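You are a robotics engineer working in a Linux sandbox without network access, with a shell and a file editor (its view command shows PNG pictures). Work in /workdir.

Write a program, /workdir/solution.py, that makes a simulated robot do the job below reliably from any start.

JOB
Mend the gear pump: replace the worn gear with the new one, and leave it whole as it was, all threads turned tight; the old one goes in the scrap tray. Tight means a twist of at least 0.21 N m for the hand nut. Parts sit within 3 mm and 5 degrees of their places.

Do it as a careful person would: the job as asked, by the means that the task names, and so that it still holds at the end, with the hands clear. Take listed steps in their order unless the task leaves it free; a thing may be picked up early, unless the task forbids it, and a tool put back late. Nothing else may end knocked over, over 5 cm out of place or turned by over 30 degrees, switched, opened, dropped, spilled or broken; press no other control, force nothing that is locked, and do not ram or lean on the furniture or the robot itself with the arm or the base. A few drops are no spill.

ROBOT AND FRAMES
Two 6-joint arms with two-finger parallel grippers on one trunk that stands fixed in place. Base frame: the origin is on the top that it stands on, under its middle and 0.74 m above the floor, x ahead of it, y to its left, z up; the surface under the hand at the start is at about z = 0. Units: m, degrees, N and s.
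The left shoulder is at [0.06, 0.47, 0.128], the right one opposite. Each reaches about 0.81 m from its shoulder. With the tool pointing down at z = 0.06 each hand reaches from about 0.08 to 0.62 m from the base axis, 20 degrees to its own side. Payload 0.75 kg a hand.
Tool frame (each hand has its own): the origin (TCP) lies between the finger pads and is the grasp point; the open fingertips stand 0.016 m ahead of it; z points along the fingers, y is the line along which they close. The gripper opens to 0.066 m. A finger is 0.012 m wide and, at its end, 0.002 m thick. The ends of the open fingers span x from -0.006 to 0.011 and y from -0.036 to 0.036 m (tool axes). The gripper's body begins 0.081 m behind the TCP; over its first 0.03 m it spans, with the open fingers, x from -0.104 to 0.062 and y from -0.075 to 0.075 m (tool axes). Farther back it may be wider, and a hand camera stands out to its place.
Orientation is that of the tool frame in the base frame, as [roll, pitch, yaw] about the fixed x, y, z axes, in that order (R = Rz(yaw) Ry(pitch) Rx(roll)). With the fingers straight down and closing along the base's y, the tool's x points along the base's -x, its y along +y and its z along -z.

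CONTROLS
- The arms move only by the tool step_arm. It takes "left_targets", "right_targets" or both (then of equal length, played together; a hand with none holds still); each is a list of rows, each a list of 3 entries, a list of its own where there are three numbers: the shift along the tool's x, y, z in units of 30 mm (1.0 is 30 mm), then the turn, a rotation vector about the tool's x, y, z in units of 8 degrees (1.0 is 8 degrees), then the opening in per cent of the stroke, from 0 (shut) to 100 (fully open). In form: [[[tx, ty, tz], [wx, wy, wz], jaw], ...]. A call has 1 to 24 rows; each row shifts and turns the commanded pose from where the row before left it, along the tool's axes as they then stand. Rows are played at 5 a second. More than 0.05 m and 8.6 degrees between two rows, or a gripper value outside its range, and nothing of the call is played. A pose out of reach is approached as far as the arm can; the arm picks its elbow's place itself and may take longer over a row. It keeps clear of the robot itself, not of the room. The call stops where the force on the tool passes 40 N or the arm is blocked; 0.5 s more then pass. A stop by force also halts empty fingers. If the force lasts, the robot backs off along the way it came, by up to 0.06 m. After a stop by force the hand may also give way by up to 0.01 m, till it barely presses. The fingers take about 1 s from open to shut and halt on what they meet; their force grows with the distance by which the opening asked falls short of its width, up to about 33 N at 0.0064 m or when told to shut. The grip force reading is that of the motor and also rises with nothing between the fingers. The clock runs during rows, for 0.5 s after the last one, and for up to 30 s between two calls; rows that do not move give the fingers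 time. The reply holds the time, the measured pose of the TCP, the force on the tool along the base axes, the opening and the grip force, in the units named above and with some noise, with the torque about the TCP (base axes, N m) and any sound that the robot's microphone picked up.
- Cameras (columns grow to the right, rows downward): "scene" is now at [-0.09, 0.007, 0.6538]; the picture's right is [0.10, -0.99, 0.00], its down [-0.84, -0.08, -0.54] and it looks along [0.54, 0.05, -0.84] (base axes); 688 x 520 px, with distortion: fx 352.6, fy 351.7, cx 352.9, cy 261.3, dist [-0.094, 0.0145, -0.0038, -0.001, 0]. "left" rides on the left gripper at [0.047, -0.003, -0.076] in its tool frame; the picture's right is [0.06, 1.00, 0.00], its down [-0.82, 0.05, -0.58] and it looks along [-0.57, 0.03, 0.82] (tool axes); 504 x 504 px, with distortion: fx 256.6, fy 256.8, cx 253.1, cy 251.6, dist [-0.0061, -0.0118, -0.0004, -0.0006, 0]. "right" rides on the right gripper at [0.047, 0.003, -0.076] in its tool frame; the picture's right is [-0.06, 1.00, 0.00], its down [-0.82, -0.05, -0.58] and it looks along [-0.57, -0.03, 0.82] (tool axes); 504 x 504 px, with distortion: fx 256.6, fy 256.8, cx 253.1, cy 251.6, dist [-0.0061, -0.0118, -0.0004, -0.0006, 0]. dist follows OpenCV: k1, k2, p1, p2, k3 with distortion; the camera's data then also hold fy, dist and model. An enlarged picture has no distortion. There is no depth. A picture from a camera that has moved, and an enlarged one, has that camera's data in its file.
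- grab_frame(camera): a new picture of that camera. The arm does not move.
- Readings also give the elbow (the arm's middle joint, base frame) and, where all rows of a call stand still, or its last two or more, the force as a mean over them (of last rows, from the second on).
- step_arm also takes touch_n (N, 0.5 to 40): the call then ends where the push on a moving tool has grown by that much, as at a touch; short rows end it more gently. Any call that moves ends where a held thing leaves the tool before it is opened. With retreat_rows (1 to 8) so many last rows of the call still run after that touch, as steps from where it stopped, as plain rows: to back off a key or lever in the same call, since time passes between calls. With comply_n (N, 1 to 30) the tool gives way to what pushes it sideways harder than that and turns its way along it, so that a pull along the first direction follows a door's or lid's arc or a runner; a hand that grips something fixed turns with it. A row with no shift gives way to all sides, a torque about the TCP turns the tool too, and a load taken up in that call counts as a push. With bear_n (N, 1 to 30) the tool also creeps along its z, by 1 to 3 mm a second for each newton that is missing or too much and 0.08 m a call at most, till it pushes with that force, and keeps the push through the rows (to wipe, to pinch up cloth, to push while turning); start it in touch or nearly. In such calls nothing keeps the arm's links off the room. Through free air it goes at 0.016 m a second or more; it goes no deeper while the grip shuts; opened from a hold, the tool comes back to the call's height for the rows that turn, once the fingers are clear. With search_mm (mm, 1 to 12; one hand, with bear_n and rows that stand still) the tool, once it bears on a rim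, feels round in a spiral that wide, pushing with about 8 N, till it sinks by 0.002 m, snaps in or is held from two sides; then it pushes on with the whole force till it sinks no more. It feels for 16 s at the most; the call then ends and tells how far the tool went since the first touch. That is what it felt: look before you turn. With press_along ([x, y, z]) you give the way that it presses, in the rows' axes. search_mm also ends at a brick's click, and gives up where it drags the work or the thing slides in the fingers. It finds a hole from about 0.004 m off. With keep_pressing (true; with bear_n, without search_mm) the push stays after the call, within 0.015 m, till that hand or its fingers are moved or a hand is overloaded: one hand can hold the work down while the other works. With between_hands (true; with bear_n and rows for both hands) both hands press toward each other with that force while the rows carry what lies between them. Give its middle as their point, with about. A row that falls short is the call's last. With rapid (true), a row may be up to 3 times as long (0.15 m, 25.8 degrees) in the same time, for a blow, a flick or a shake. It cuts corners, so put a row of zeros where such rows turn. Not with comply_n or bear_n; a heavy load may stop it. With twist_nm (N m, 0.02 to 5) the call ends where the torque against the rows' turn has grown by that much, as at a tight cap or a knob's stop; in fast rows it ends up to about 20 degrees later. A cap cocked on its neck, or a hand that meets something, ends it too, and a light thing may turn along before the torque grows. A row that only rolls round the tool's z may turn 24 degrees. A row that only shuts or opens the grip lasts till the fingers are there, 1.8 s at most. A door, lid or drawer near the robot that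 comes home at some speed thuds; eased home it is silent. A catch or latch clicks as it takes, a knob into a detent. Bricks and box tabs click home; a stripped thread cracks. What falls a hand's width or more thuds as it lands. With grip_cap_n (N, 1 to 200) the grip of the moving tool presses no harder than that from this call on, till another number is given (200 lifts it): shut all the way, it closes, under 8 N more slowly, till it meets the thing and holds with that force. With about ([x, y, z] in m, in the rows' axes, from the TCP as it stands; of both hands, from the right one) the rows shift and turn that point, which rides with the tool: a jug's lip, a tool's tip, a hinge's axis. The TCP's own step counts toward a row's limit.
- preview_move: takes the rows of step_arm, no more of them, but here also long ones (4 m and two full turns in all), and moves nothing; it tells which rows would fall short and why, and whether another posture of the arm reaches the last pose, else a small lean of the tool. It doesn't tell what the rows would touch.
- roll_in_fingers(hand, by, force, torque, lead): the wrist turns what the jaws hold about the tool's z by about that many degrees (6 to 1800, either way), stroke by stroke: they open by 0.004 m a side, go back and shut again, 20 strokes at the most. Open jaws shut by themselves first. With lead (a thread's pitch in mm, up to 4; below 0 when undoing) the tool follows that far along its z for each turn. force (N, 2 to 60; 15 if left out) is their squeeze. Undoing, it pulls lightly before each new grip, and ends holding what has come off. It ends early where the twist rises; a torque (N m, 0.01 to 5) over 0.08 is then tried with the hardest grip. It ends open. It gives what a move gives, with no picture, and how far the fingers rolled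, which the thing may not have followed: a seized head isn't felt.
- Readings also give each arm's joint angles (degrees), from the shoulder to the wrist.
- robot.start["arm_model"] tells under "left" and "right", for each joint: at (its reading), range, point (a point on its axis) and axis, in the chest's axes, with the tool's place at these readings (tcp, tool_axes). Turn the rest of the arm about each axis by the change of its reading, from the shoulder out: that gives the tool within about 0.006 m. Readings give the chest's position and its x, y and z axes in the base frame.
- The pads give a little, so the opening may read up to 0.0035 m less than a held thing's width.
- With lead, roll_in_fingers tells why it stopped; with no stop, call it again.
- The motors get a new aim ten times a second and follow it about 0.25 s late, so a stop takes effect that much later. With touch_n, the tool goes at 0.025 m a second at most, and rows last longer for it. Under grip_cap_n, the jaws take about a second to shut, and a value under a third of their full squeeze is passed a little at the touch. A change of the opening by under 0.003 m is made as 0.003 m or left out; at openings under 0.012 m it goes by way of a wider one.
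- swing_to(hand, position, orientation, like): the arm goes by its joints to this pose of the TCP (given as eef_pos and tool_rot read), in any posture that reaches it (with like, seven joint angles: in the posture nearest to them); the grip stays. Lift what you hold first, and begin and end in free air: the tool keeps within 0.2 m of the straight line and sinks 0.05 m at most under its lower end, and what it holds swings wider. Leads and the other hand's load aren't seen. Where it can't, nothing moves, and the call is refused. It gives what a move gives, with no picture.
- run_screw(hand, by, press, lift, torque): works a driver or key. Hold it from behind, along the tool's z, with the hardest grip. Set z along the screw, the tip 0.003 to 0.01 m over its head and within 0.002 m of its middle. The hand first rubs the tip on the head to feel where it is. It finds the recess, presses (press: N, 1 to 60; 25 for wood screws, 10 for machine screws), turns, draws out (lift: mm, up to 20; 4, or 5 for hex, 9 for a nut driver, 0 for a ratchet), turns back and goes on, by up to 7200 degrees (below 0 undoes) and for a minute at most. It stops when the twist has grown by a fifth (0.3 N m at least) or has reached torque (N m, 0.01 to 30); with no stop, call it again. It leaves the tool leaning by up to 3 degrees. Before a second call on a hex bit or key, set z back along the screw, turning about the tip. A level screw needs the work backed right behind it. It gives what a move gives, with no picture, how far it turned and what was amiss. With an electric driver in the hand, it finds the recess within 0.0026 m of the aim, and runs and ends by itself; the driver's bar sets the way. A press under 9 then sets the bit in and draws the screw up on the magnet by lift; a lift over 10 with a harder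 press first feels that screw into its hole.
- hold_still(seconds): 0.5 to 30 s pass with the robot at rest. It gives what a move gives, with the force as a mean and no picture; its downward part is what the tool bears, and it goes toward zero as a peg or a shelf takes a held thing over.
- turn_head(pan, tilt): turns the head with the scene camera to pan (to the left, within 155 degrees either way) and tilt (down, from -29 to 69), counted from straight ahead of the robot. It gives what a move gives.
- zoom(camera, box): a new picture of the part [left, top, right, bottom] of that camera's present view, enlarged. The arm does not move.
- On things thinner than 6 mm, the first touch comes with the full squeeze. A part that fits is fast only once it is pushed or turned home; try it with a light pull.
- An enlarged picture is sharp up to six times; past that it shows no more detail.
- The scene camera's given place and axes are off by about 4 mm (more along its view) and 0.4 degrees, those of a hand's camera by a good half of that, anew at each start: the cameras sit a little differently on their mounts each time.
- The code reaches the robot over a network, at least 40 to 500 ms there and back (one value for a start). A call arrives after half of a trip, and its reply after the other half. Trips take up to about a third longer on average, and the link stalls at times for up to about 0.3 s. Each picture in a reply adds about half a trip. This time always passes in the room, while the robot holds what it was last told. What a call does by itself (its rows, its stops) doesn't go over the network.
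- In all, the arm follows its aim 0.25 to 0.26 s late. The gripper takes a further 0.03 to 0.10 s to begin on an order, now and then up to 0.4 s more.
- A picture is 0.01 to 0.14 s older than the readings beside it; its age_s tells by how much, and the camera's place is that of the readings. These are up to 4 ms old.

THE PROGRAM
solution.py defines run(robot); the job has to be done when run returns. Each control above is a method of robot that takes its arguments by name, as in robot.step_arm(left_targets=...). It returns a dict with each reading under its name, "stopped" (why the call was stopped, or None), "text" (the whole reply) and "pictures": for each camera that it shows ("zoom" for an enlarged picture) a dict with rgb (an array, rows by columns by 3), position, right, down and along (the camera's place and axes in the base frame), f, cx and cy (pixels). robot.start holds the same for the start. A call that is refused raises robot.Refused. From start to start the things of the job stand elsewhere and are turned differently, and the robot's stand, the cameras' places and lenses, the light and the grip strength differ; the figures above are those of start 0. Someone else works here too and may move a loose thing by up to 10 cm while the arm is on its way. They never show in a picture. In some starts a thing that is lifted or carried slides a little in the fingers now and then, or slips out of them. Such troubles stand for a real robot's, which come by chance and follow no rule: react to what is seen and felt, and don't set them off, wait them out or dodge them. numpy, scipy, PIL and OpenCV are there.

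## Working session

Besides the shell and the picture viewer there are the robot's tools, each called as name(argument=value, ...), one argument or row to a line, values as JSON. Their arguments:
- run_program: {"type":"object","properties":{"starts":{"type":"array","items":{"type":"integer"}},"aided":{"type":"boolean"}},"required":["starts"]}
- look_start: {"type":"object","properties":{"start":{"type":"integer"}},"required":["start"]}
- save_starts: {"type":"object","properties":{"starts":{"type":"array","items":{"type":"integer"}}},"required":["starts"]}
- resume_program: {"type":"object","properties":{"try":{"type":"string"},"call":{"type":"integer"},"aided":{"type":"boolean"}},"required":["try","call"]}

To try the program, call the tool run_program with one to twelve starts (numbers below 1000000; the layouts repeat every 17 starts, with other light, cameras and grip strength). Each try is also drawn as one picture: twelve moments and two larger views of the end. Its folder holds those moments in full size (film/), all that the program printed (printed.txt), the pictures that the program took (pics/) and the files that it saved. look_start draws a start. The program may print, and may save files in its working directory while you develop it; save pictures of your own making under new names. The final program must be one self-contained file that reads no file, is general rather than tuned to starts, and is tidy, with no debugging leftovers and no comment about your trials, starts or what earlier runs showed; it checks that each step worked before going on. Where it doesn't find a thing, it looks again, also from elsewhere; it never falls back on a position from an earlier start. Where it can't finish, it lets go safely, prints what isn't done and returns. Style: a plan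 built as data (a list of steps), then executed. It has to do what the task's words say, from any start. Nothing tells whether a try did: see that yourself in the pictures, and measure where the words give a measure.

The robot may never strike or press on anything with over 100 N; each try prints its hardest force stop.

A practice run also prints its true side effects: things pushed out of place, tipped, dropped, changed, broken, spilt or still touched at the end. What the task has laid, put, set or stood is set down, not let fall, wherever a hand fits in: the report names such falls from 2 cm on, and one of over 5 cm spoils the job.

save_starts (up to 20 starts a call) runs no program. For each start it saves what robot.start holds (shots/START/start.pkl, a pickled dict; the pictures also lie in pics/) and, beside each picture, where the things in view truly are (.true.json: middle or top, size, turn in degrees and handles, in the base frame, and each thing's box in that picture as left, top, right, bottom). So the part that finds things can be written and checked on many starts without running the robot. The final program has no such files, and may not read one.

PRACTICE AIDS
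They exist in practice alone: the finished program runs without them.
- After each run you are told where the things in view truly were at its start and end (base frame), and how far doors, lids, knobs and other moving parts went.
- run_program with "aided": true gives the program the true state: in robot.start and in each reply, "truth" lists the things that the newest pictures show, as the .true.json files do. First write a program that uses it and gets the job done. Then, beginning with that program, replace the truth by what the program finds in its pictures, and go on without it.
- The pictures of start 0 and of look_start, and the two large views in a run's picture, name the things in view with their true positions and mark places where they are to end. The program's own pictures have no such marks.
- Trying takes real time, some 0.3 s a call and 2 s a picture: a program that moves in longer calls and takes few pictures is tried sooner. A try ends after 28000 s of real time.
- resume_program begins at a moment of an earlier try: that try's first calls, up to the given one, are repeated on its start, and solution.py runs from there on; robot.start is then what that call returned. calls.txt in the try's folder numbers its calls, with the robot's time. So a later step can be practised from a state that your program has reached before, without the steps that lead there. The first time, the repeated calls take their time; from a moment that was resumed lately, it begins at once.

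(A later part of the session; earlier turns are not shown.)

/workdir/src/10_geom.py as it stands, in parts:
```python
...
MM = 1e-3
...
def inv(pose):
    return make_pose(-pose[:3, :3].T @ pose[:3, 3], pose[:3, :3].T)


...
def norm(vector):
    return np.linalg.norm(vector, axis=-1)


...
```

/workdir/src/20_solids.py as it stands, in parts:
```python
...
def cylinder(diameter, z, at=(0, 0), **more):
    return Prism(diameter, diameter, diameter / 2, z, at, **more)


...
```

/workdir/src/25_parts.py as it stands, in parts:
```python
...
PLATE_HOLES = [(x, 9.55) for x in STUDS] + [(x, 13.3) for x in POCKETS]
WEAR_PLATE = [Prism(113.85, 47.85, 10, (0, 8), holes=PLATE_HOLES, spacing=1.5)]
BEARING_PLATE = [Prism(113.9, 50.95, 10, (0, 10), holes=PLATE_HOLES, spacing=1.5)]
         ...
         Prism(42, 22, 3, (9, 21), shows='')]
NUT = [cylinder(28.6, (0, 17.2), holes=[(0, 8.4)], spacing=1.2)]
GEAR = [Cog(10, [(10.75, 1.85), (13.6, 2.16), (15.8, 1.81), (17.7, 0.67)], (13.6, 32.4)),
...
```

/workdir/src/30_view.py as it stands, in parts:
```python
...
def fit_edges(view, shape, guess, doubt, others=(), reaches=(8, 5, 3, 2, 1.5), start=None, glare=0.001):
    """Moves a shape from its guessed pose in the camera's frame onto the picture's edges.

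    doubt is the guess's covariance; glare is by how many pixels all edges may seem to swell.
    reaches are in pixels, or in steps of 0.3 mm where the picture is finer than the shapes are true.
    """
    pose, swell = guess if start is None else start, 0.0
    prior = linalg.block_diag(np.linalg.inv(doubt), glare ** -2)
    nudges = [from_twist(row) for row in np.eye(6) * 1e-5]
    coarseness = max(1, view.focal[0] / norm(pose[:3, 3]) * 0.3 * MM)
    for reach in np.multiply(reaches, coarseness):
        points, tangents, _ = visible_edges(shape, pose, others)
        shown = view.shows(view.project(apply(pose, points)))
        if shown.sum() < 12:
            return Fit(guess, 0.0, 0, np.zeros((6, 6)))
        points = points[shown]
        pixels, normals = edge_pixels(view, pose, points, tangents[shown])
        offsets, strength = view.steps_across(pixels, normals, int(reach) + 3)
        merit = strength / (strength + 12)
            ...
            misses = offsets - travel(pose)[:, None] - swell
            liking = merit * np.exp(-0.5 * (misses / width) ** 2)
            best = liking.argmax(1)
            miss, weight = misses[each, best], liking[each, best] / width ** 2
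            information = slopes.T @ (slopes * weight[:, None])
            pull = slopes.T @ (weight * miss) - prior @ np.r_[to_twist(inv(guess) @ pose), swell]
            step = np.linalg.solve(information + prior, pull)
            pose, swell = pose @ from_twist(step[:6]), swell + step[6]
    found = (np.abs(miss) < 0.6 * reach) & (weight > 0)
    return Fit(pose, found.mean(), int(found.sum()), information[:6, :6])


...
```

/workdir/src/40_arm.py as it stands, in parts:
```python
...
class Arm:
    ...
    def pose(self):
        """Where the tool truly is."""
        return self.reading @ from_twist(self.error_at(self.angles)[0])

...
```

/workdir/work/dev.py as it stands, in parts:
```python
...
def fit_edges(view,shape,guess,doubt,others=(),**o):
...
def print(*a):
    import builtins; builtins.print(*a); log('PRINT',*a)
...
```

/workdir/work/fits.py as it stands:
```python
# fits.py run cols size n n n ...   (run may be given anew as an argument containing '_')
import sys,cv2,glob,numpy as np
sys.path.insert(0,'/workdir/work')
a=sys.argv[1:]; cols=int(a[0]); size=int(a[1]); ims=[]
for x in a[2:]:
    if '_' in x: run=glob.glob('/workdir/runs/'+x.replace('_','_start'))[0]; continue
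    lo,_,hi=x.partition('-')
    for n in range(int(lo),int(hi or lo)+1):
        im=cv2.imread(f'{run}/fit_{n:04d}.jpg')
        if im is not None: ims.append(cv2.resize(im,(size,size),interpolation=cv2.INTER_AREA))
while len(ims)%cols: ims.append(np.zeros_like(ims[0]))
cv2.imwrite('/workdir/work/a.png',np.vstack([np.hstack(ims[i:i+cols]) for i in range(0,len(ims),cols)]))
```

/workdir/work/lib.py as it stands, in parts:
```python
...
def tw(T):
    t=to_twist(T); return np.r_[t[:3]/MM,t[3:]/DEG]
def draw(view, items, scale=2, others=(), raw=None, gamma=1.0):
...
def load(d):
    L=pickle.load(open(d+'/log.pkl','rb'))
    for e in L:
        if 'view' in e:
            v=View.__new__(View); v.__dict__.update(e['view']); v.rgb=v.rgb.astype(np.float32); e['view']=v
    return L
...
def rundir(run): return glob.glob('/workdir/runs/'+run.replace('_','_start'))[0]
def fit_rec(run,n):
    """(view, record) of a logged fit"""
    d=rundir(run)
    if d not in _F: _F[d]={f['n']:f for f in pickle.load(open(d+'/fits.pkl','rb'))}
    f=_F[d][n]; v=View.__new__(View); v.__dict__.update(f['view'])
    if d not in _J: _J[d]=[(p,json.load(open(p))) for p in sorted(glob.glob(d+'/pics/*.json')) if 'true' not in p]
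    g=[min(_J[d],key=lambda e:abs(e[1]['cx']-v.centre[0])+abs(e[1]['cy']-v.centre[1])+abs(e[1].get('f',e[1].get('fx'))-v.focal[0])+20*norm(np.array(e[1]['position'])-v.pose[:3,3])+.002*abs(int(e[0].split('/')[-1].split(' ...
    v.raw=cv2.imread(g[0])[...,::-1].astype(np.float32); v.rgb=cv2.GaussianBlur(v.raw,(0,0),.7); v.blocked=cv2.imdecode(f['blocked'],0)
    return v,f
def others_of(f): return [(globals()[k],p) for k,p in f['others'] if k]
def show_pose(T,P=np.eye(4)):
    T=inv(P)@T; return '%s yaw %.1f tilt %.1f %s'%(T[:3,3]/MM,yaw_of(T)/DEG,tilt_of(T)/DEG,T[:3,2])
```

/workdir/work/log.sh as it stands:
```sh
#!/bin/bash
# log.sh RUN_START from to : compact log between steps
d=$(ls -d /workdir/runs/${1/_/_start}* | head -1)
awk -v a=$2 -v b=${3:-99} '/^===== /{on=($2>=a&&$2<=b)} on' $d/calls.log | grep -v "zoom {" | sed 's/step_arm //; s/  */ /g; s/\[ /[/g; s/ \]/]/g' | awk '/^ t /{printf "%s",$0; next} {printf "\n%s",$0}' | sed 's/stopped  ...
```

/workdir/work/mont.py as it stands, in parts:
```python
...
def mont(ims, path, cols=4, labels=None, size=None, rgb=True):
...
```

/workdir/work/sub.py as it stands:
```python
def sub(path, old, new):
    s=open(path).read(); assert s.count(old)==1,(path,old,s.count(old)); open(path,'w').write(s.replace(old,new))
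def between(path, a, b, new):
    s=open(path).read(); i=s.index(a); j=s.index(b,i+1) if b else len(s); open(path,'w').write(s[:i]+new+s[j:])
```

```bash
cd /workdir; work/log.sh 018_12 7 7 | head -60; echo ......; work/log.sh 018_1 8 8 | head -50
```

```text
===== 7 put the worn gear in the scrap tray
 > take
 > locate
 > travel
151 rows 6 d [-19.33 -0.3 4.08] w [0.01 -0.13 14.72] jaw 26.0 t 304.9 (786) F [2.2 0. 7.1] M [0.37 0.2 0.03] open 25.6 grip 0.0 q5 -40.8 tip [-19.18 -0.56 111.56] yaw -14.0 tilt [-0.52 -0.54]
 fit 43 PUMP sup 0.98 n 296 [-0.06 -0.22 0.15] yaw 0.0 tilt [0.07 0.01] off [-0.06 -0.22 0.15 -0.01 0.07 0.]
 fit 44 GEAR sup 0.99 n 198 [-15.89 -0.04 15.31] yaw -18.0 tilt [0.07 -0.1] off [-0.45 -0.19 0. 0.07 0.09 0.03]
 recognise worn gear True
 TRUE worn gear [-16. -0. 40.] yaw -162.0 tilt 0 [0.015, 0.065]
 > reach_round
154 rows 3 d [-1.17 -3.41 40.79] w [0.82 0.56 0.66] jaw 26.0 t 307.7 (792) F [0.5 -1.2 6.5] M [0.44 0.13 -0.02] open 25.6 grip 0.2 q5 -41.5 tip [-18.86 1.15 71.81] yaw -14.7 tilt [-0.09 0.06]
 fit 45 PUMP sup 0.95 n 205 [0.05 -0.13 0.43] yaw -0.1 tilt [-0.02 0.] off [0.05 -0.13 0.43 -0. -0.02 -0.06]
 fit 46 GEAR sup 0.97 n 178 [-15.72 -0.06 15.5] yaw -18.0 tilt [-0.13 -0.05] off [-0.29 -0.16 0.19 0.08 -0.11 0.04]
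 recognise worn gear True
 TRUE worn gear [-16. -0. 40.] yaw -162.0 tilt 0 [0.015, 0.065]
157 rows 4 d [-0.43 -0.28 20.15] w [-0.1 0.09 -0.11] jaw 26.0 t 310.8 (799) F [1.4 -2.2 7.] M [0.37 0.26 0.02] open 25.6 grip 0.1 q5 -41.4 tip [-18.81 0.78 50.91] yaw -14.6 tilt [0.21 0.12]
 > close_on
158 rows 3 d [-1.12 1.96 -6.22] w [-0.45 -0.68 -0.14] jaw 0.0 t 312.7 (803) F [0. 1.6 0.5] M [-0.35 -0.09 0.02] open 10.7 grip 32.5 q5 -41.4 tip [-18.59 0.58 50.71] yaw -14.7 tilt [0.21 0.12]
159 rows 9 d [-0.21 3.65 -44.63] w [-0.93 -0.73 -0.27] jaw 0.0 t 315.7 (809) F [1.8 -4. 2.4] M [0.33 0.22 0.03] open 0.0 grip 26.0 q5 -41.2 tip [-18.86 -0.17 84.57] yaw -14.5 tilt [0.03 -0.21]
 STOP row 9 (left hand): the held thing left the tool
160 swing_to {'hand': 'left', 'position': [0.21548426952363528, 0.20074844615279183, 0.10584667239233028], 'like': [61.8, -3.7, 0.0, 120.0, -3.3, 64.0, -41.2], 'orientation': [177.094784139043, -1.2216268356958238, 75.69000106759803]} t 316.8 (810) F [-1.3 4.7
PRINT put the worn gear in the scrap tray: row 9 (left hand): the held thing left the tool
 > recover
 > let_go
161 rows 3 d [0.84 -0.77 1.] w [0.23 0.35 0.02] jaw 26.0 t 318.7 (813) F [1.2 0.3 -2.8] M [-0.38 -0.1 -0.05] open 26.0 grip 0.1 q5 -41.1 tip [-18.27 -0.25 84.72] yaw -14.5 tilt [0.33 -0.27]
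162 rows 3 d [0.14 2.71 -36.33] w [-0.79 -0.55 -0.25] jaw 26.0 t 320.2 (815) F [1.2 0.8 -9.] M [-0.37 -0.24 -0.03] open 26.0 grip 0.0 q5 -40.9 tip [-17.7 -0.09 113.64] yaw -14.5 tilt [0.46 -0.32]
 > take
 > locate
 > travel
163 rows 5 d [0.99 -1.13 -9.42] w [0.79 0.4 0.04] jaw 26.0 t 322.1 (818) F [-0.1 0.8 -8.8] M [-0.38 -0.28 -0.02] open 26.0 grip 0.0 q5 -40.9 tip [-17.35 1.52 123.57] yaw -14.4 tilt [1.21 0.36]
 fit 47 PUMP sup 0.93 n 353 [0.1 0.15 0.04] yaw -0.0 tilt [0.02 -0.01] off [0.1 0.15 0.04 0.01 0.02 -0.01]
 fit 48 GEAR sup 0.27 n 53 [-15.4 0.27 48.33] yaw 3.7 tilt [1.46 0.03] off [0.02 0.27 -0.83 0.08 1.46 -0.83]
 recognise worn gear False
 TRUE worn gear [-16. -0. 40.] yaw -161.0 tilt 0 [0.015, 0.065]
 fit 49 GEAR sup 0.99 n 179 [-15.89 0.18 15.22] yaw -17.0 tilt [0.11 -0.03] off [-0.53 0.02 -3.08 -0. 0.12 1.02]
 recognise worn gear True
 TRUE worn gear [-16. -0. 40.] yaw -161.0 tilt 0 [0.015, 0.065]
 > reach_round
167 rows 4 d [-2.12 -2.76 65.92] w [0.83 0.5 0.61] jaw 26.0 t 326.2 (827) F [1.3 -2. 6.9] M [0.44 0.21 0.] open 26.0 grip 0.0 q5 -41.3 tip [-18.84 0.88 70.] yaw -14.7 tilt [0.37 0.19]
 fit 50 PUMP sup 0.93 n 200 [0.11 -0.16 0.27] yaw -0.0 tilt [-0.02 -0.] off [0.11 -0.16 0.27 0. -0.02 -0.01]
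 fit 51 GEAR sup 0.98 n 181 [-15.67 0.22 15.56] yaw -17.0 tilt [-0. -0.06] off [-0.33 0.12 0.26 0.06 0.02 0.98]
 recognise worn gear True
 TRUE worn gear [-16. -0. 40.] yaw -161.0 tilt 0 [0.015, 0.065]
170 rows 4 d [-1.46 -1.71 19.47] w [-0.12 -0.12 0.27] jaw 26.0 t 329.2 (833) F [2.6 -1.6 6.5] M [0.34 0.25 0.06] open 26.0 grip 0.0 q5 -40.9 tip [-18.98 0.91 50.57] yaw -14.5 tilt [0.04 -0.23]
 > close_on
171 rows 3 d [-1.24 2.11 -5.77] w [-0.74 -0.6 -0.35] jaw 0.0 t 331.1 (837) F [0. 1.1 0.3] M [-0.44 -0.11 -0.01] open 10.7 grip 32.9 q5 -40.8 tip [-18.84 1.01 50.37] yaw -14.5 tilt [0.14 -0.25]
172 rows 9 d [0.07 4.27 -44.36] w [-0.86 -0.59 -0.36] jaw 0.0 t 333.8 (844) F [1.2 0.2 -9.1] M [-0.41 -0.13 -0.01] open 10.7 grip 33.1 q5 -41.0 tip [-18.83 1.08 87.55] yaw -14.7 tilt [0.08 -0.4]
 > check_grip
 fit 52 GEAR sup 0.90 n 96 [-15.94 -0.11 53.34] yaw -17.1 tilt [-0.05 0.16] off [-0.3 -0.5 0.79 -0.04 -0.01 0.13]
 recognise worn gear True
 TRUE worn gear [-16. -0. 78.] yaw -161.0 tilt 0 [0.053, 0.103]
 > locate
 > inspect
 > travel
175 rows 12 d [-177.8 29.57 -51.69] w [0.46 -0.02 -0.79] jaw 0.0 t 338.4 (856) F [-3.9 18.9 -6.3] M [-0.43 -0.2 -0.09] open 10.7 grip 32.8 q5 -29.4 tip [-198.01 13.89 147.55] yaw -14.9 tilt [-0.38 -0.24]
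 fit 53 TRAY sup 1.00 n 113 [-201.17 7.02 1.13] yaw -14.0 tilt [-0.05 0.3] off [0.53 -7.59 1.13 -0.28 -0.12 -0.52]
 recognise tray True
 TRUE scrap tray [-201. 8. 4.] yaw -194.0 tilt None None
 TRUE scrap tray [-201. 8. 18.] yaw -194.0 tilt 0 [0.0, 0.035]
......

===== 8 put in the new gear
 > take
 > locate
 > inspect
 > travel
179 rows 10 d [113.91 -135.11 11.39] w [-0.32 0.71 16.84] jaw 26.0 t 333.5 (833) F [0.8 -4.1 6.] M [0.25 -0.05 0.] open 25.5 grip 0.0 q5 -14.1 tip [-72.73 213.01 97.19] yaw -15.0 tilt [-0.89 -0.07]
 fit 51 GEAR sup 0.06 n 12 [-62.72 201.86 -4.35] yaw -6.1 tilt [0.57 0.56] off [5.41 -11.26 -4.35 -0.63 0.49 2.95]
 recognise new gear False
 TRUE new gear [4. -111. 25.] yaw -177.0 tilt 0 [0.0, 0.05]
 > inspect
 > travel
181 rows 19 d [432.35 91.04 -6.08] w [-1.37 -1.94 0.09] jaw 26.0 t 338.9 (844) F [1.2 -0.9 6.2] M [-0.17 0.17 0.05] open 25.5 grip 0.1 q5 -139.1 tip [309.07 4.49 99.33] yaw -15.1 tilt [0.89 -0.85]
 fit 52 GEAR sup 0.07 n 14 [320.38 5.61 -4.96] yaw -18.5 tilt [0.02 -0.24] off [8.98 3.35 -4.96 0.22 0.1 -0.53]
 recognise new gear False
 TRUE new gear [4. -111. 25.] yaw -177.0 tilt 0 [0.0, 0.05]
 > travel
183 rows 15 d [-306.03 58.96 -113.75] w [1.48 1.01 -14.62] jaw 26.0 t 343.5 (853) F [-8.5 8.2 -8.] M [-0.17 -0.29 -0.05] open 25.5 grip 0.1 q5 -49.1 tip [2.56 1.19 208.77] yaw -0.4 tilt [-0.68 -0.51]
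184 grab_frame {'camera': 'left'}
 > inspect
 > travel
186 rows 10 d [20.59 112.98 114.38] w [-0.09 -0.31 14.62] jaw 26.0 t 347.3 (860) F [1.5 -1.1 5.3] M [0.18 0.21 0.] open 25.5 grip 0.1 q5 -75.9 tip [-0.04 -111.15 98.31] yaw -15.1 tilt [-0.55 -1.1]
 fit 53 GEAR sup 0.98 n 195 [-1.79 -110.79 2.48] yaw 3.3 tilt [0.18 -0.07] off [-6.1 0.17 2.48 0.08 0.17 -1.23]
 recognise new gear True
 TRUE new gear [4. -111. 25.] yaw -177.0 tilt 0 [0.0, 0.05]
 > reach_round
188 rows 3 d [-6.21 0.75 41.43] w [1.23 0.29 -0.11] jaw 26.0 t 349.4 (866) F [2.5 -0.7 6.1] M [0.24 0.22 -0.05] open 25.5 grip 0.0 q5 -75.4 tip [-4.7 -109.27 57.34] yaw -15.2 tilt [0.1 0.15]
 fit 54 GEAR sup 0.00 n 0 [-1.79 -110.79 2.48] yaw 3.3 tilt [0.18 -0.07] off [0. 0. 0. 0. 0. 0.]
 recognise new gear False
 TRUE new gear [-75. -121. 21.] yaw -173.0 tilt 62 [-0.007, 0.048]
PRINT put in the new gear: a part is no longer where it was
 > recover
 > let_go
190 rows 3 d [1.11 2.48 -7.71] w [-1.17 -0.1 -0.03] jaw 31.5 t 351.7 (870) F [-3.6 2. -3.4] M [-0.11 -0.25 0.06] open 31.8 grip 0.0 q5 -75.4 tip [-4.79 -108.95 56.35] yaw -15.2 tilt [0.13 0.25]
191 rows 5 d [-1.86 -1.26 -67.58] w [-0.98 -0.46 0.24] jaw 31.5 t 353.6 (874) F [0.2 -1. -9.5] M [-0.05 -0.27 -0.02] open 31.8 grip 0.0 q5 -75.4 tip [-3.92 -108.86 114.54] yaw -15.2 tilt [0.38 0.48]
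 > take
 > locate
 > inspect
 > travel
192 rows 5 d [0.83 1.26 33.62] w [0.89 0.26 -0.08] jaw 26.0 t 355.4 (876) F [0.9 -0.4 6.] M [0.11 0.34 0.01] open 25.5 grip 0.2 q5 -75.5 tip [-5.75 -111.92 98.84] yaw -15.4 tilt [-0.51 -0.91]
 fit 55 GEAR sup 0.00 n 0 [-1.79 -110.79 -0.] yaw 3.3 tilt [0. -0.] off [0. 0. 0. 0. 0. 0.]
 recognise new gear False
 TRUE new gear [-75. -121. 21.] yaw -173.0 tilt 62 [-0.007, 0.048]
 > inspect
 > travel
195 rows 7 d [-72.78 27.88 1.43] w [0.1 0.15 0.06] jaw 26.0 t 358.8 (884) F [2. -1.1 5.3] M [0.26 0.19 -0.05] open 25.5 grip 0.0 q5 -66.7 tip [-84.54 -118.7 98.68] yaw -15.2 tilt [-0.56 -0.94]
 fit 56 GEAR sup 0.29 n 57 [-80.93 -120.75 1.98] yaw 8.3 tilt [-1.63 0.97] off [-1.83 -4.42 1.98 -1.19 -1.48 0.49]
 recognise new gear False
 TRUE new gear [-75. -121. 21.] yaw -173.0 tilt 62 [-0.007, 0.048]
 > travel
```

```bash
cd /workdir; python3 work/fits.py 3 480 018_1 54-57 019_15 52-53
```

```text
(no output)
```

View /workdir/work/a.png

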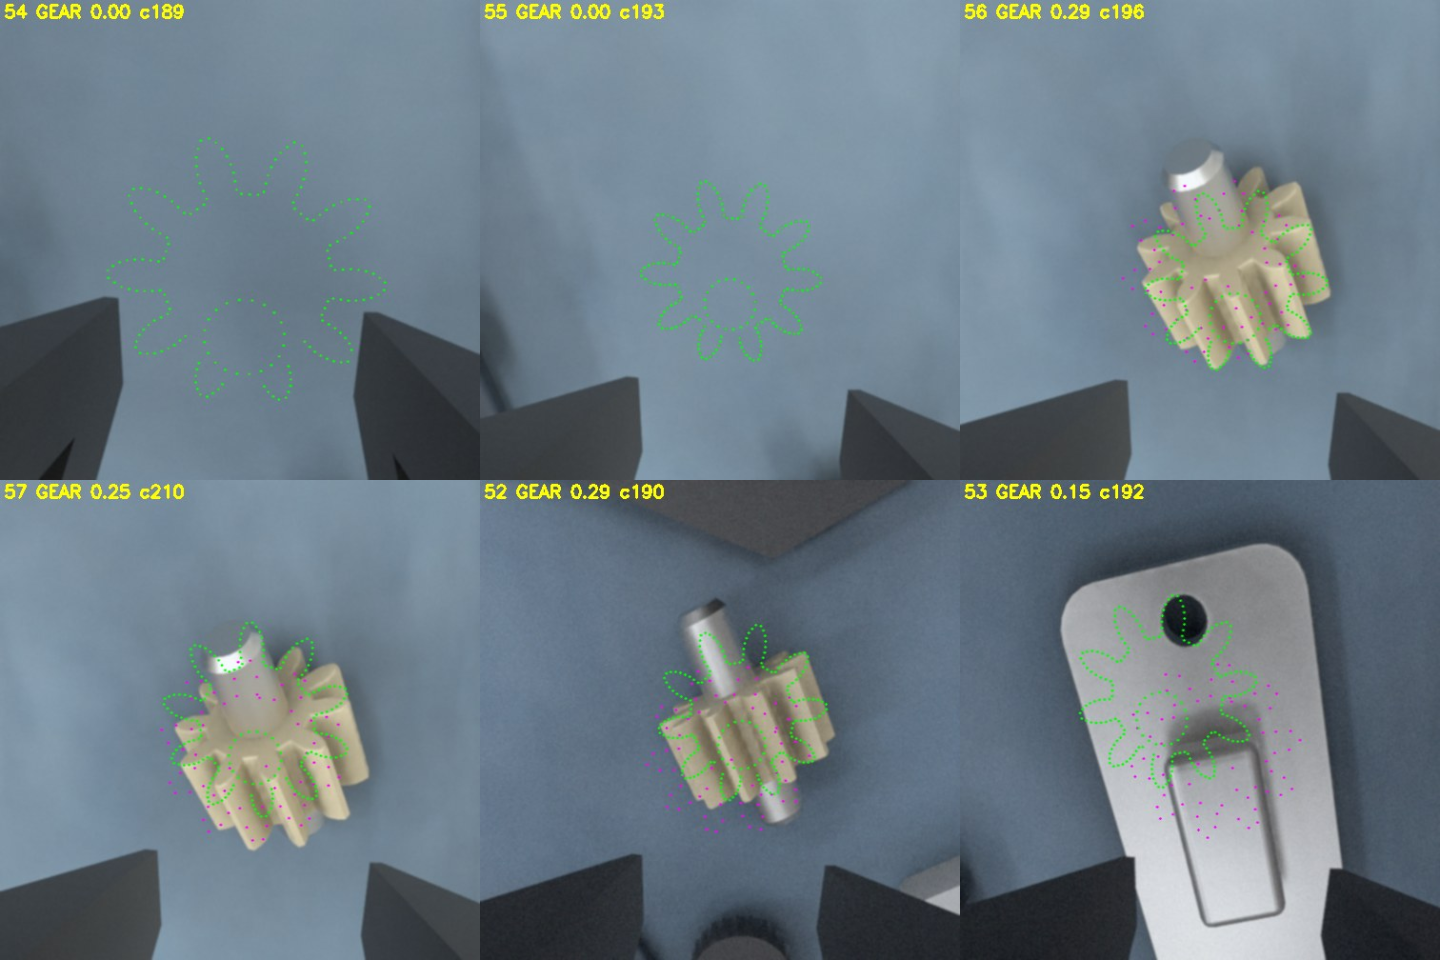

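```bash
cd /workdir; ls runs/009_start3/pics/*.png | wc -l; PYTHONPATH=work python3 -c "
from mont import mont
import glob,cv2
f=sorted(glob.glob('runs/009_start3/pics/*_zoom.png'))
print([x[-12:-9] for x in f])
g=f[-60::3]
mont([cv2.imread(x)[...,::-1] for x in g],'work/a.png',5,[x[-12:-9] for x in g],300)
"; cat work/mont.py
```

```text
57
import cv2, numpy as np
def mont(ims, path, cols=4, labels=None, size=None, rgb=True):
    out=[]
    for i,im in enumerate(ims):
        im=np.ascontiguousarray(im[...,::-1] if rgb else im)
        if size: im=cv2.resize(im,size,interpolation=cv2.INTER_AREA if size[0]<im.shape[1] else cv2.INTER_CUBIC)
        if labels is not None: cv2.putText(im,str(labels[i]),(5,im.shape[0]-8),0,0.55,(0,255,255),1,cv2.LINE_AA)
        out.append(im)
    while len(out)%cols: out.append(np.zeros_like(out[0]))
    cv2.imwrite(path,np.vstack([np.hstack(out[i:i+cols]) for i in range(0,len(out),cols)]))Traceback (most recent call last):
  File "<string>", line 2, in <module>
    from mont import mont
  File "/workdir/work/mont.py", line 1, in <module>
    import cv2, numpy as np
ModuleNotFoundError: No module named 'cv2'
```

View /workdir/work/a.png

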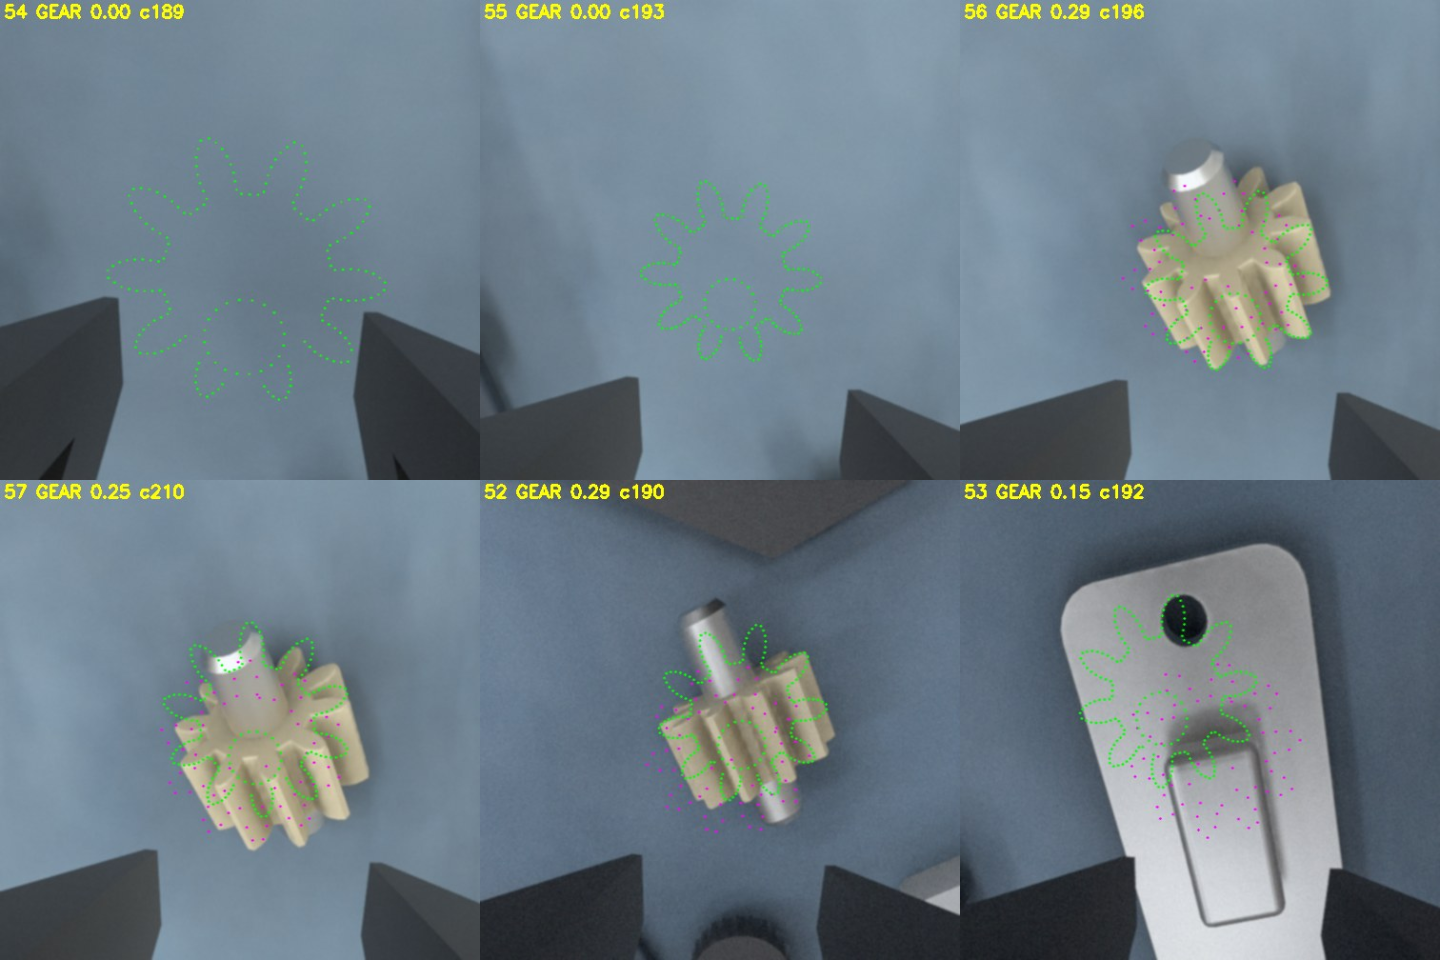

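```bash
cd /workdir; echo $PYTHONPATH; cat > work/py <<'E'
#!/bin/bash
cd /workdir; PYTHONPATH=/workdir/work:$PYTHONPATH exec python3 "$@"
E
chmod +x work/py; work/py -c "
from mont import mont
import glob,cv2
f=sorted(glob.glob('runs/009_start3/pics/*_zoom.png'))
print([x[-12:-9] for x in f])
g=f[-20:]
mont([cv2.imread(x)[...,::-1] for x in g],'work/a.png',5,[x[-12:-9] for x in g],(300,300))
"
```

```text
['003', '005', '008', '011', '074', '119', '123', '125', '317', '359', '363', '366', '389', '415', '441', '442', '446', '492', '495', '497', '500', '503', '516', '530', '541', '542', '546', '566', '569', '571', '573', '576', '602', '630', '652', '653', '659', '704', '707', '708', '712', '713', '717', '718', '722', '723', '727', '728', '731', '732', '735', '736']
```

View /workdir/work/a.png

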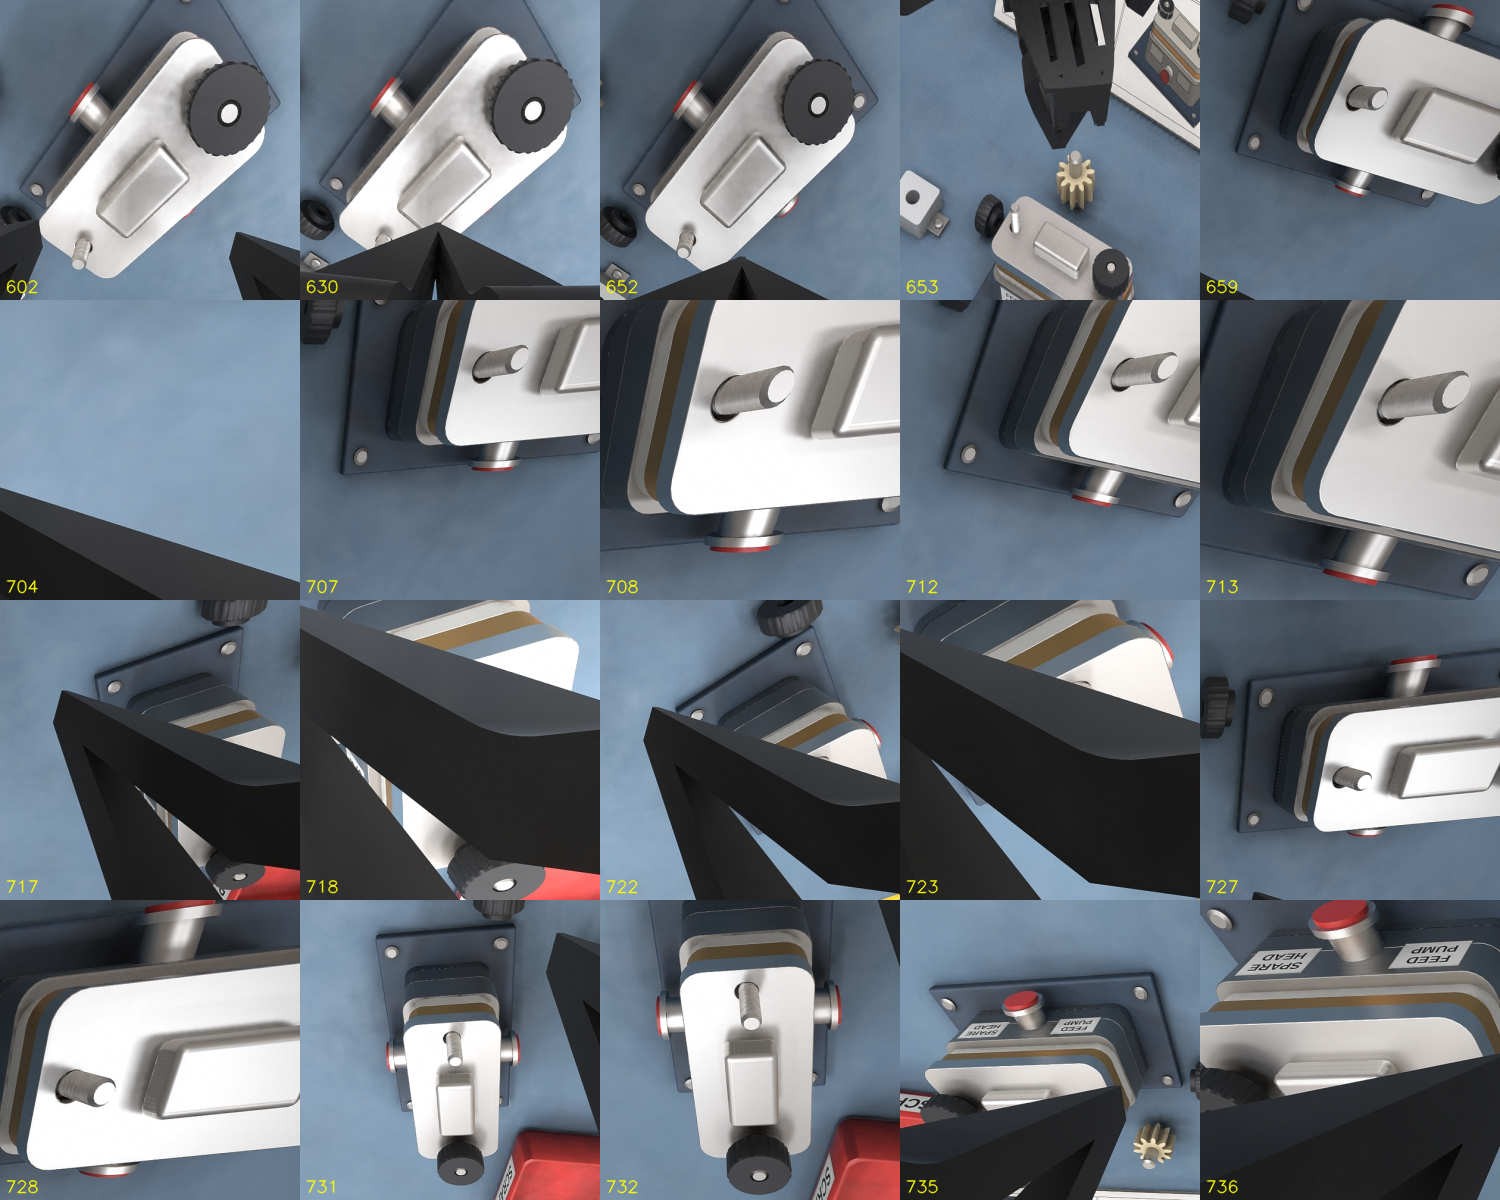

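```bash
cd /workdir; work/py -c "
from mont import mont
import glob,cv2,numpy as np
L=[]
for n,(x,y) in {'630':(18,218),'652':(18,225),'653':(88,215),'707':(20,20),'727':(15,108),'722':(190,15)}.items():
    im=cv2.imread(f'runs/009_start3/pics/{n}_zoom.png')[...,::-1]; h,w=im.shape[:2]; x=int(x*w/300); y=int(y*h/300)
    im=np.pad(im,((60,60),(60,60),(0,0)))[y:y+120,x:x+120]
    L.append(((im/255.)**.5*255).astype(np.uint8))
mont(L,'work/a.png',3,None,(480,480))
"
```

```text
(no output)
```

View /workdir/work/a.png

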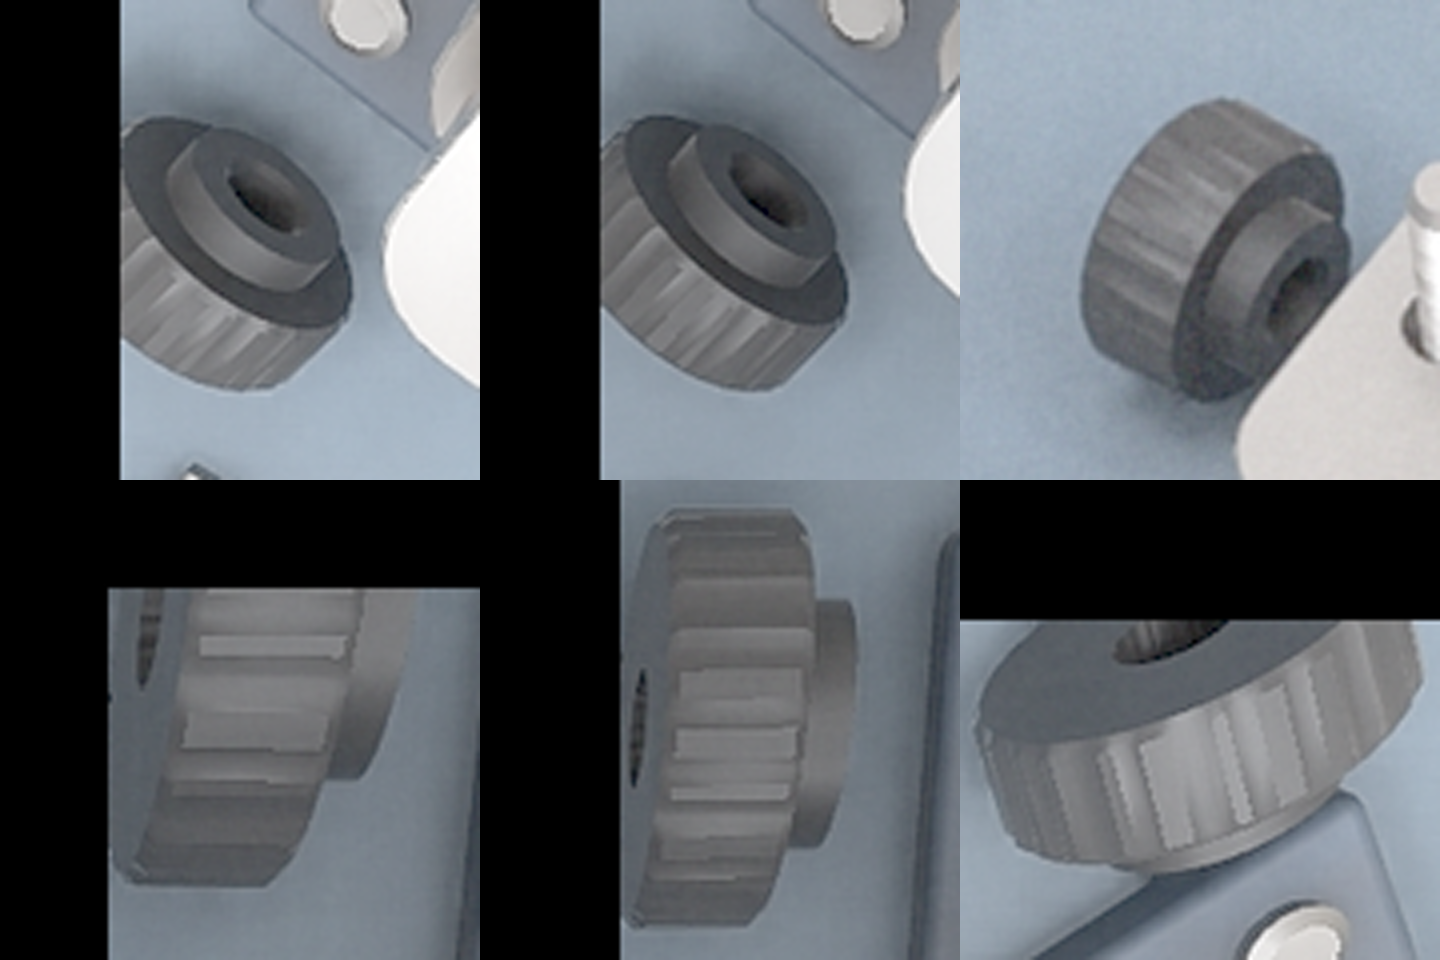

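```bash
cd /workdir; cat > work/regress.py <<'E'
from lib import *
import lib,re
def old(run):
    return {int(m[1]):(float(m[2]),int(m[3])) for m in re.finditer(r'fit (\d+) \w+ sup ([\d.]+) n (\d+)',open(rundir(run)+'/calls.log').read())}
def replay(run,name,shape,verbose=True):
    O=old(run); out=[]
    for n,f in {f['n']:f for f in pickle.load(open(rundir(run)+'/fits.pkl','rb'))}.items():
        if f['name']!=name: continue
        v,f=fit_rec(run,n)
        fit=fit_edges(v,shape,f['guess'],f['doubt'],others_of(f),**f['options'])
        d=tw(inv(f['pose'])@fit.pose); out.append((n,O[n][0],fit.support,fit.count,*d))
        if verbose: print(run,n,'old %.2f new %.2f n %d'%(O[n][0],fit.support,fit.count),d,show_pose(v.pose@fit.pose,f['pump']).split('yaw')[0])
    return np.array(out)
E
cat > work/t27.py <<'E'
from regress import *
for d,lo,sh in [(28.6,5,'thbs'),(29.4,5.5,'thbs'),(28.6,5,'thb')]:
  N=[cylinder(d,(lo,17.2),holes=[(0,8.4)],shows=sh,spacing=1.2),cylinder(18,(0,lo),holes=[(0,8.4)],shows='thbs',spacing=1.2)]
  R=np.vstack([replay(r,'NUT',N,False) for r in ['019_13','019_14','018_12','019_11']])
  g=R[:,1]>.6
  print(d,lo,sh,'good',g.sum(),'old',np.percentile(R[g,1],[0,10,50]),'new',np.percentile(R[g,2],[0,10,50]),'shift',R[g,4:].mean(0),R[g,4:].std(0)); print(R[~g][:,:4])
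E
time work/py work/t27.py
```

```text
28.6 5 thbs good 97 old [0.65 0.76 0.89] new [0.61 0.71 0.81] shift [ 0.21 -0.04  0.27 -0.03 -0.26 -0.03] [0.29 0.14 0.42 0.36 0.68 0.44]
[]
29.4 5.5 thbs good 97 old [0.65 0.76 0.89] new [0.47 0.66 0.76] shift [-0.25 -0.06 -1.15 -0.02 -0.58 -0.38] [0.5  0.18 0.74 0.4  1.21 0.93]
[]
28.6 5 thb good 97 old [0.65 0.76 0.89] new [0.59 0.76 0.83] shift [ 0.14 -0.02  0.11 -0.05 -0.32 -0.  ] [0.25 0.08 0.27 0.22 0.45 0.46]
[]
real	0m11.903s
user	0m11.797s
sys	0m0.212s
```

```bash
cd /workdir; cat > work/t27.py <<'E'
from regress import *
N=[cylinder(28.6,(5,17.2),holes=[(0,8.4)],shows='thbs',spacing=1.2),cylinder(18,(0,5),holes=[(0,8.4)],shows='thbs',spacing=1.2)]
L=[];lab=[]
for r in ['019_13','019_14','018_12','019_11']:
    R=replay(r,'NUT',N,False)
    for n in R[np.argsort(R[:,2])[[0,len(R)//2]],0]:
        v,f=fit_rec(r,int(n)); fit=fit_edges(v,N,f['guess'],f['doubt'],others_of(f),**f['options'])
        L.append(draw(v,[(N,fit.pose)],2,others_of(f),v.raw,.55)[200:900,150:850]); lab.append('%s %d %.2f'%(r,n,fit.support))
mont(L,'work/a.png',4,lab,(420,420))
E
time work/py work/t27.py
```

```text
real	0m4.987s
user	0m5.060s
sys	0m0.100s
```

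View /workdir/work/a.png

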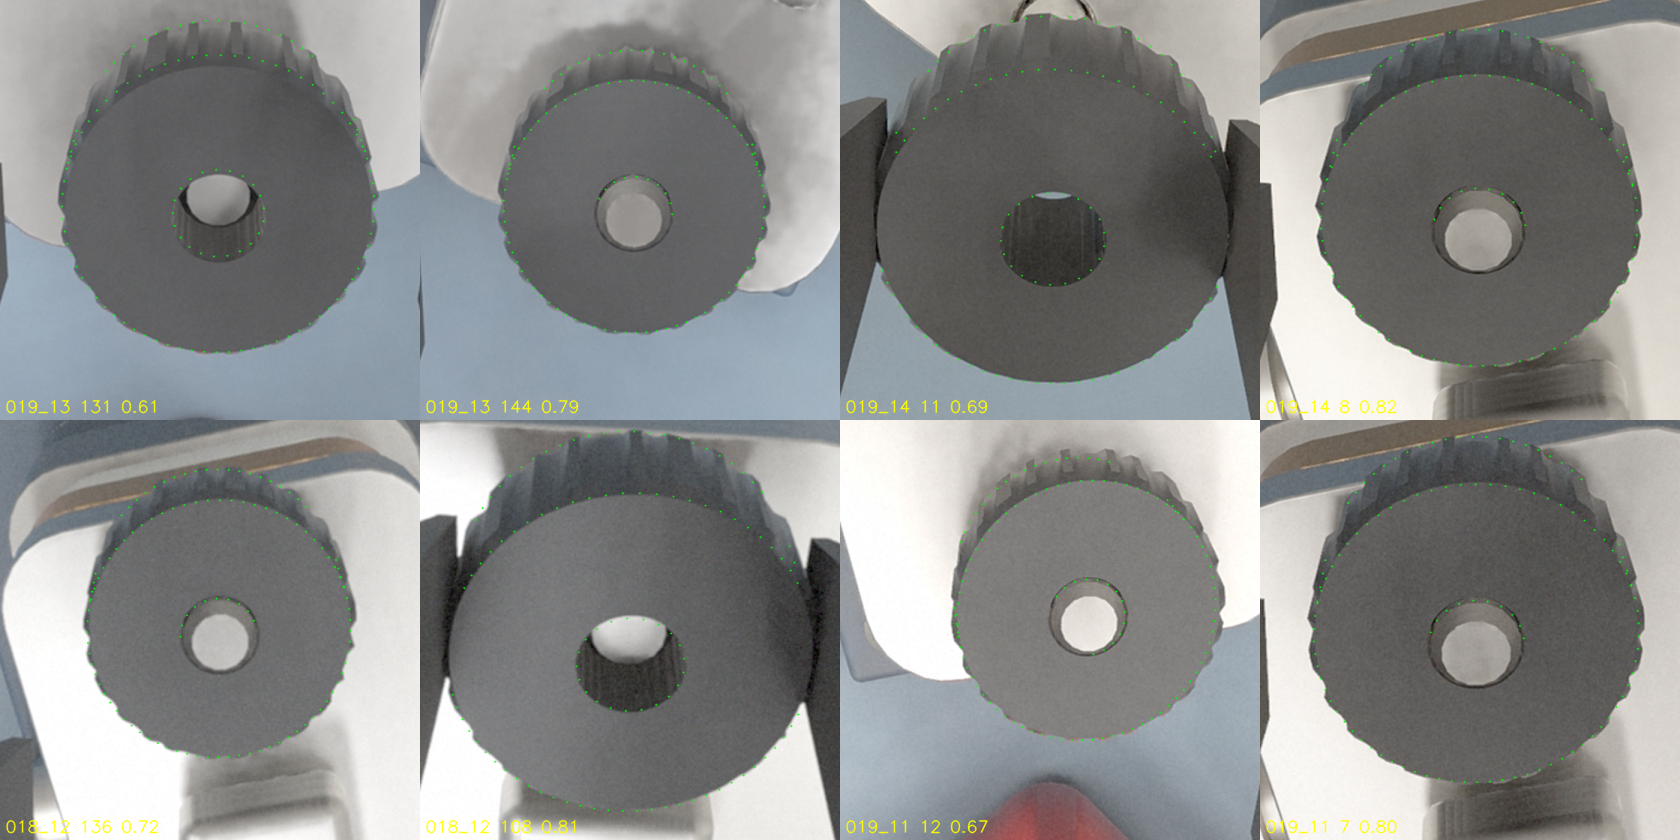

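```bash
cd /workdir; cat > work/e1.py <<'E'
from sub import *
sub('src/25_parts.py',"NUT = [cylinder(28.6, (0, 17.2), holes=[(0, 8.4)], spacing=1.2)]",
"""NUT = [cylinder(diameter, z, holes=[(0, 8.4)], shows='thbs', spacing=1.2)
       for diameter, z in [(28.6, (5, 17.2)), (18, (0, 5))]]""")
sub('src/30_view.py',"""    coarseness = max(1, view.focal[0] / norm(pose[:3, 3]) * 0.3 * MM)
    for reach in np.multiply(reaches, coarseness):""","""    per_mm = view.focal[0] / norm(pose[:3, 3]) * MM
    for reach in np.multiply(reaches, max(1, 0.3 * per_mm)):""")
sub('src/30_view.py',"found = (np.abs(miss) < 0.6 * reach) & (weight > 0)","found = (np.abs(miss) < max(0.9, 0.45 * per_mm)) & (weight > 0)")
E
work/py work/e1.py; cat > work/t27.py <<'E'
from regress import *
for name in ['NUT','GEAR','PUMP','COVER','WEAR_PLATE']:
  R=np.vstack([x for x in [replay(r,name,globals()[name],False) for r in ['019_13','019_14','018_12','019_11','019_15']] if len(x)])
  g=R[:,1]>.6
  print(name,'good',g.sum(),'old',np.percentile(R[g,1],[0,10,50]),'new',np.percentile(R[g,2],[0,10,50]),'shift',R[g,4:].mean(0),R[g,4:].std(0)); print(R[~g][:,:4].T)
E
time work/py work/t27.py
```

```text
NUT good 107 old [0.65 0.76 0.88] new [0.77 0.83 0.9 ] shift [ 0.21 -0.04  0.28 -0.04 -0.25 -0.04] [0.29 0.14 0.42 0.36 0.66 0.45]
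[]
GEAR good 48 old [0.85 0.91 0.98] new [0.94 0.96 0.99] shift [-0.03 -0.    0.02  0.    0.1  -0.01] [0.11 0.03 0.15 0.05 0.12 0.02]
[[ 48.    52.    53.    54.    55.    56.    57.    58.    59.    60.  ]
 [  0.27   0.29   0.15   0.12   0.34   0.22   0.18   0.28   0.19   0.13]
 [  0.36   0.44   0.24   0.18   0.45   0.28   0.17   0.47   0.27   0.18]
 [ 87.   111.    60.    43.   113.    70.    42.   118.    68.    46.  ]]
PUMP good 124 old [0.79 0.88 0.98] new [0.81 0.88 0.98] shift [-0. -0.  0.  0.  0.  0.] [0. 0. 0. 0. 0. 0.]
[[92.   11.  ]
 [ 0.35  0.45]
 [ 0.35  0.45]
 [ 6.   51.  ]]
COVER good 42 old [0.9  0.92 0.97] new [0.92 0.94 1.  ] shift [ 0. -0. -0. -0.  0. -0.] [0. 0. 0. 0. 0. 0.]
[[ 20.    25.  ]
 [  0.35   0.37]
 [  0.45   0.44]
 [118.   116.  ]]
WEAR_PLATE good 36 old [0.82 0.88 0.98] new [0.87 0.92 1.  ] shift [ 0.  0.  0.  0. -0.  0.] [0.   0.   0.01 0.   0.   0.  ]
[]
real	0m24.509s
user	0m23.465s
sys	0m0.436s
```

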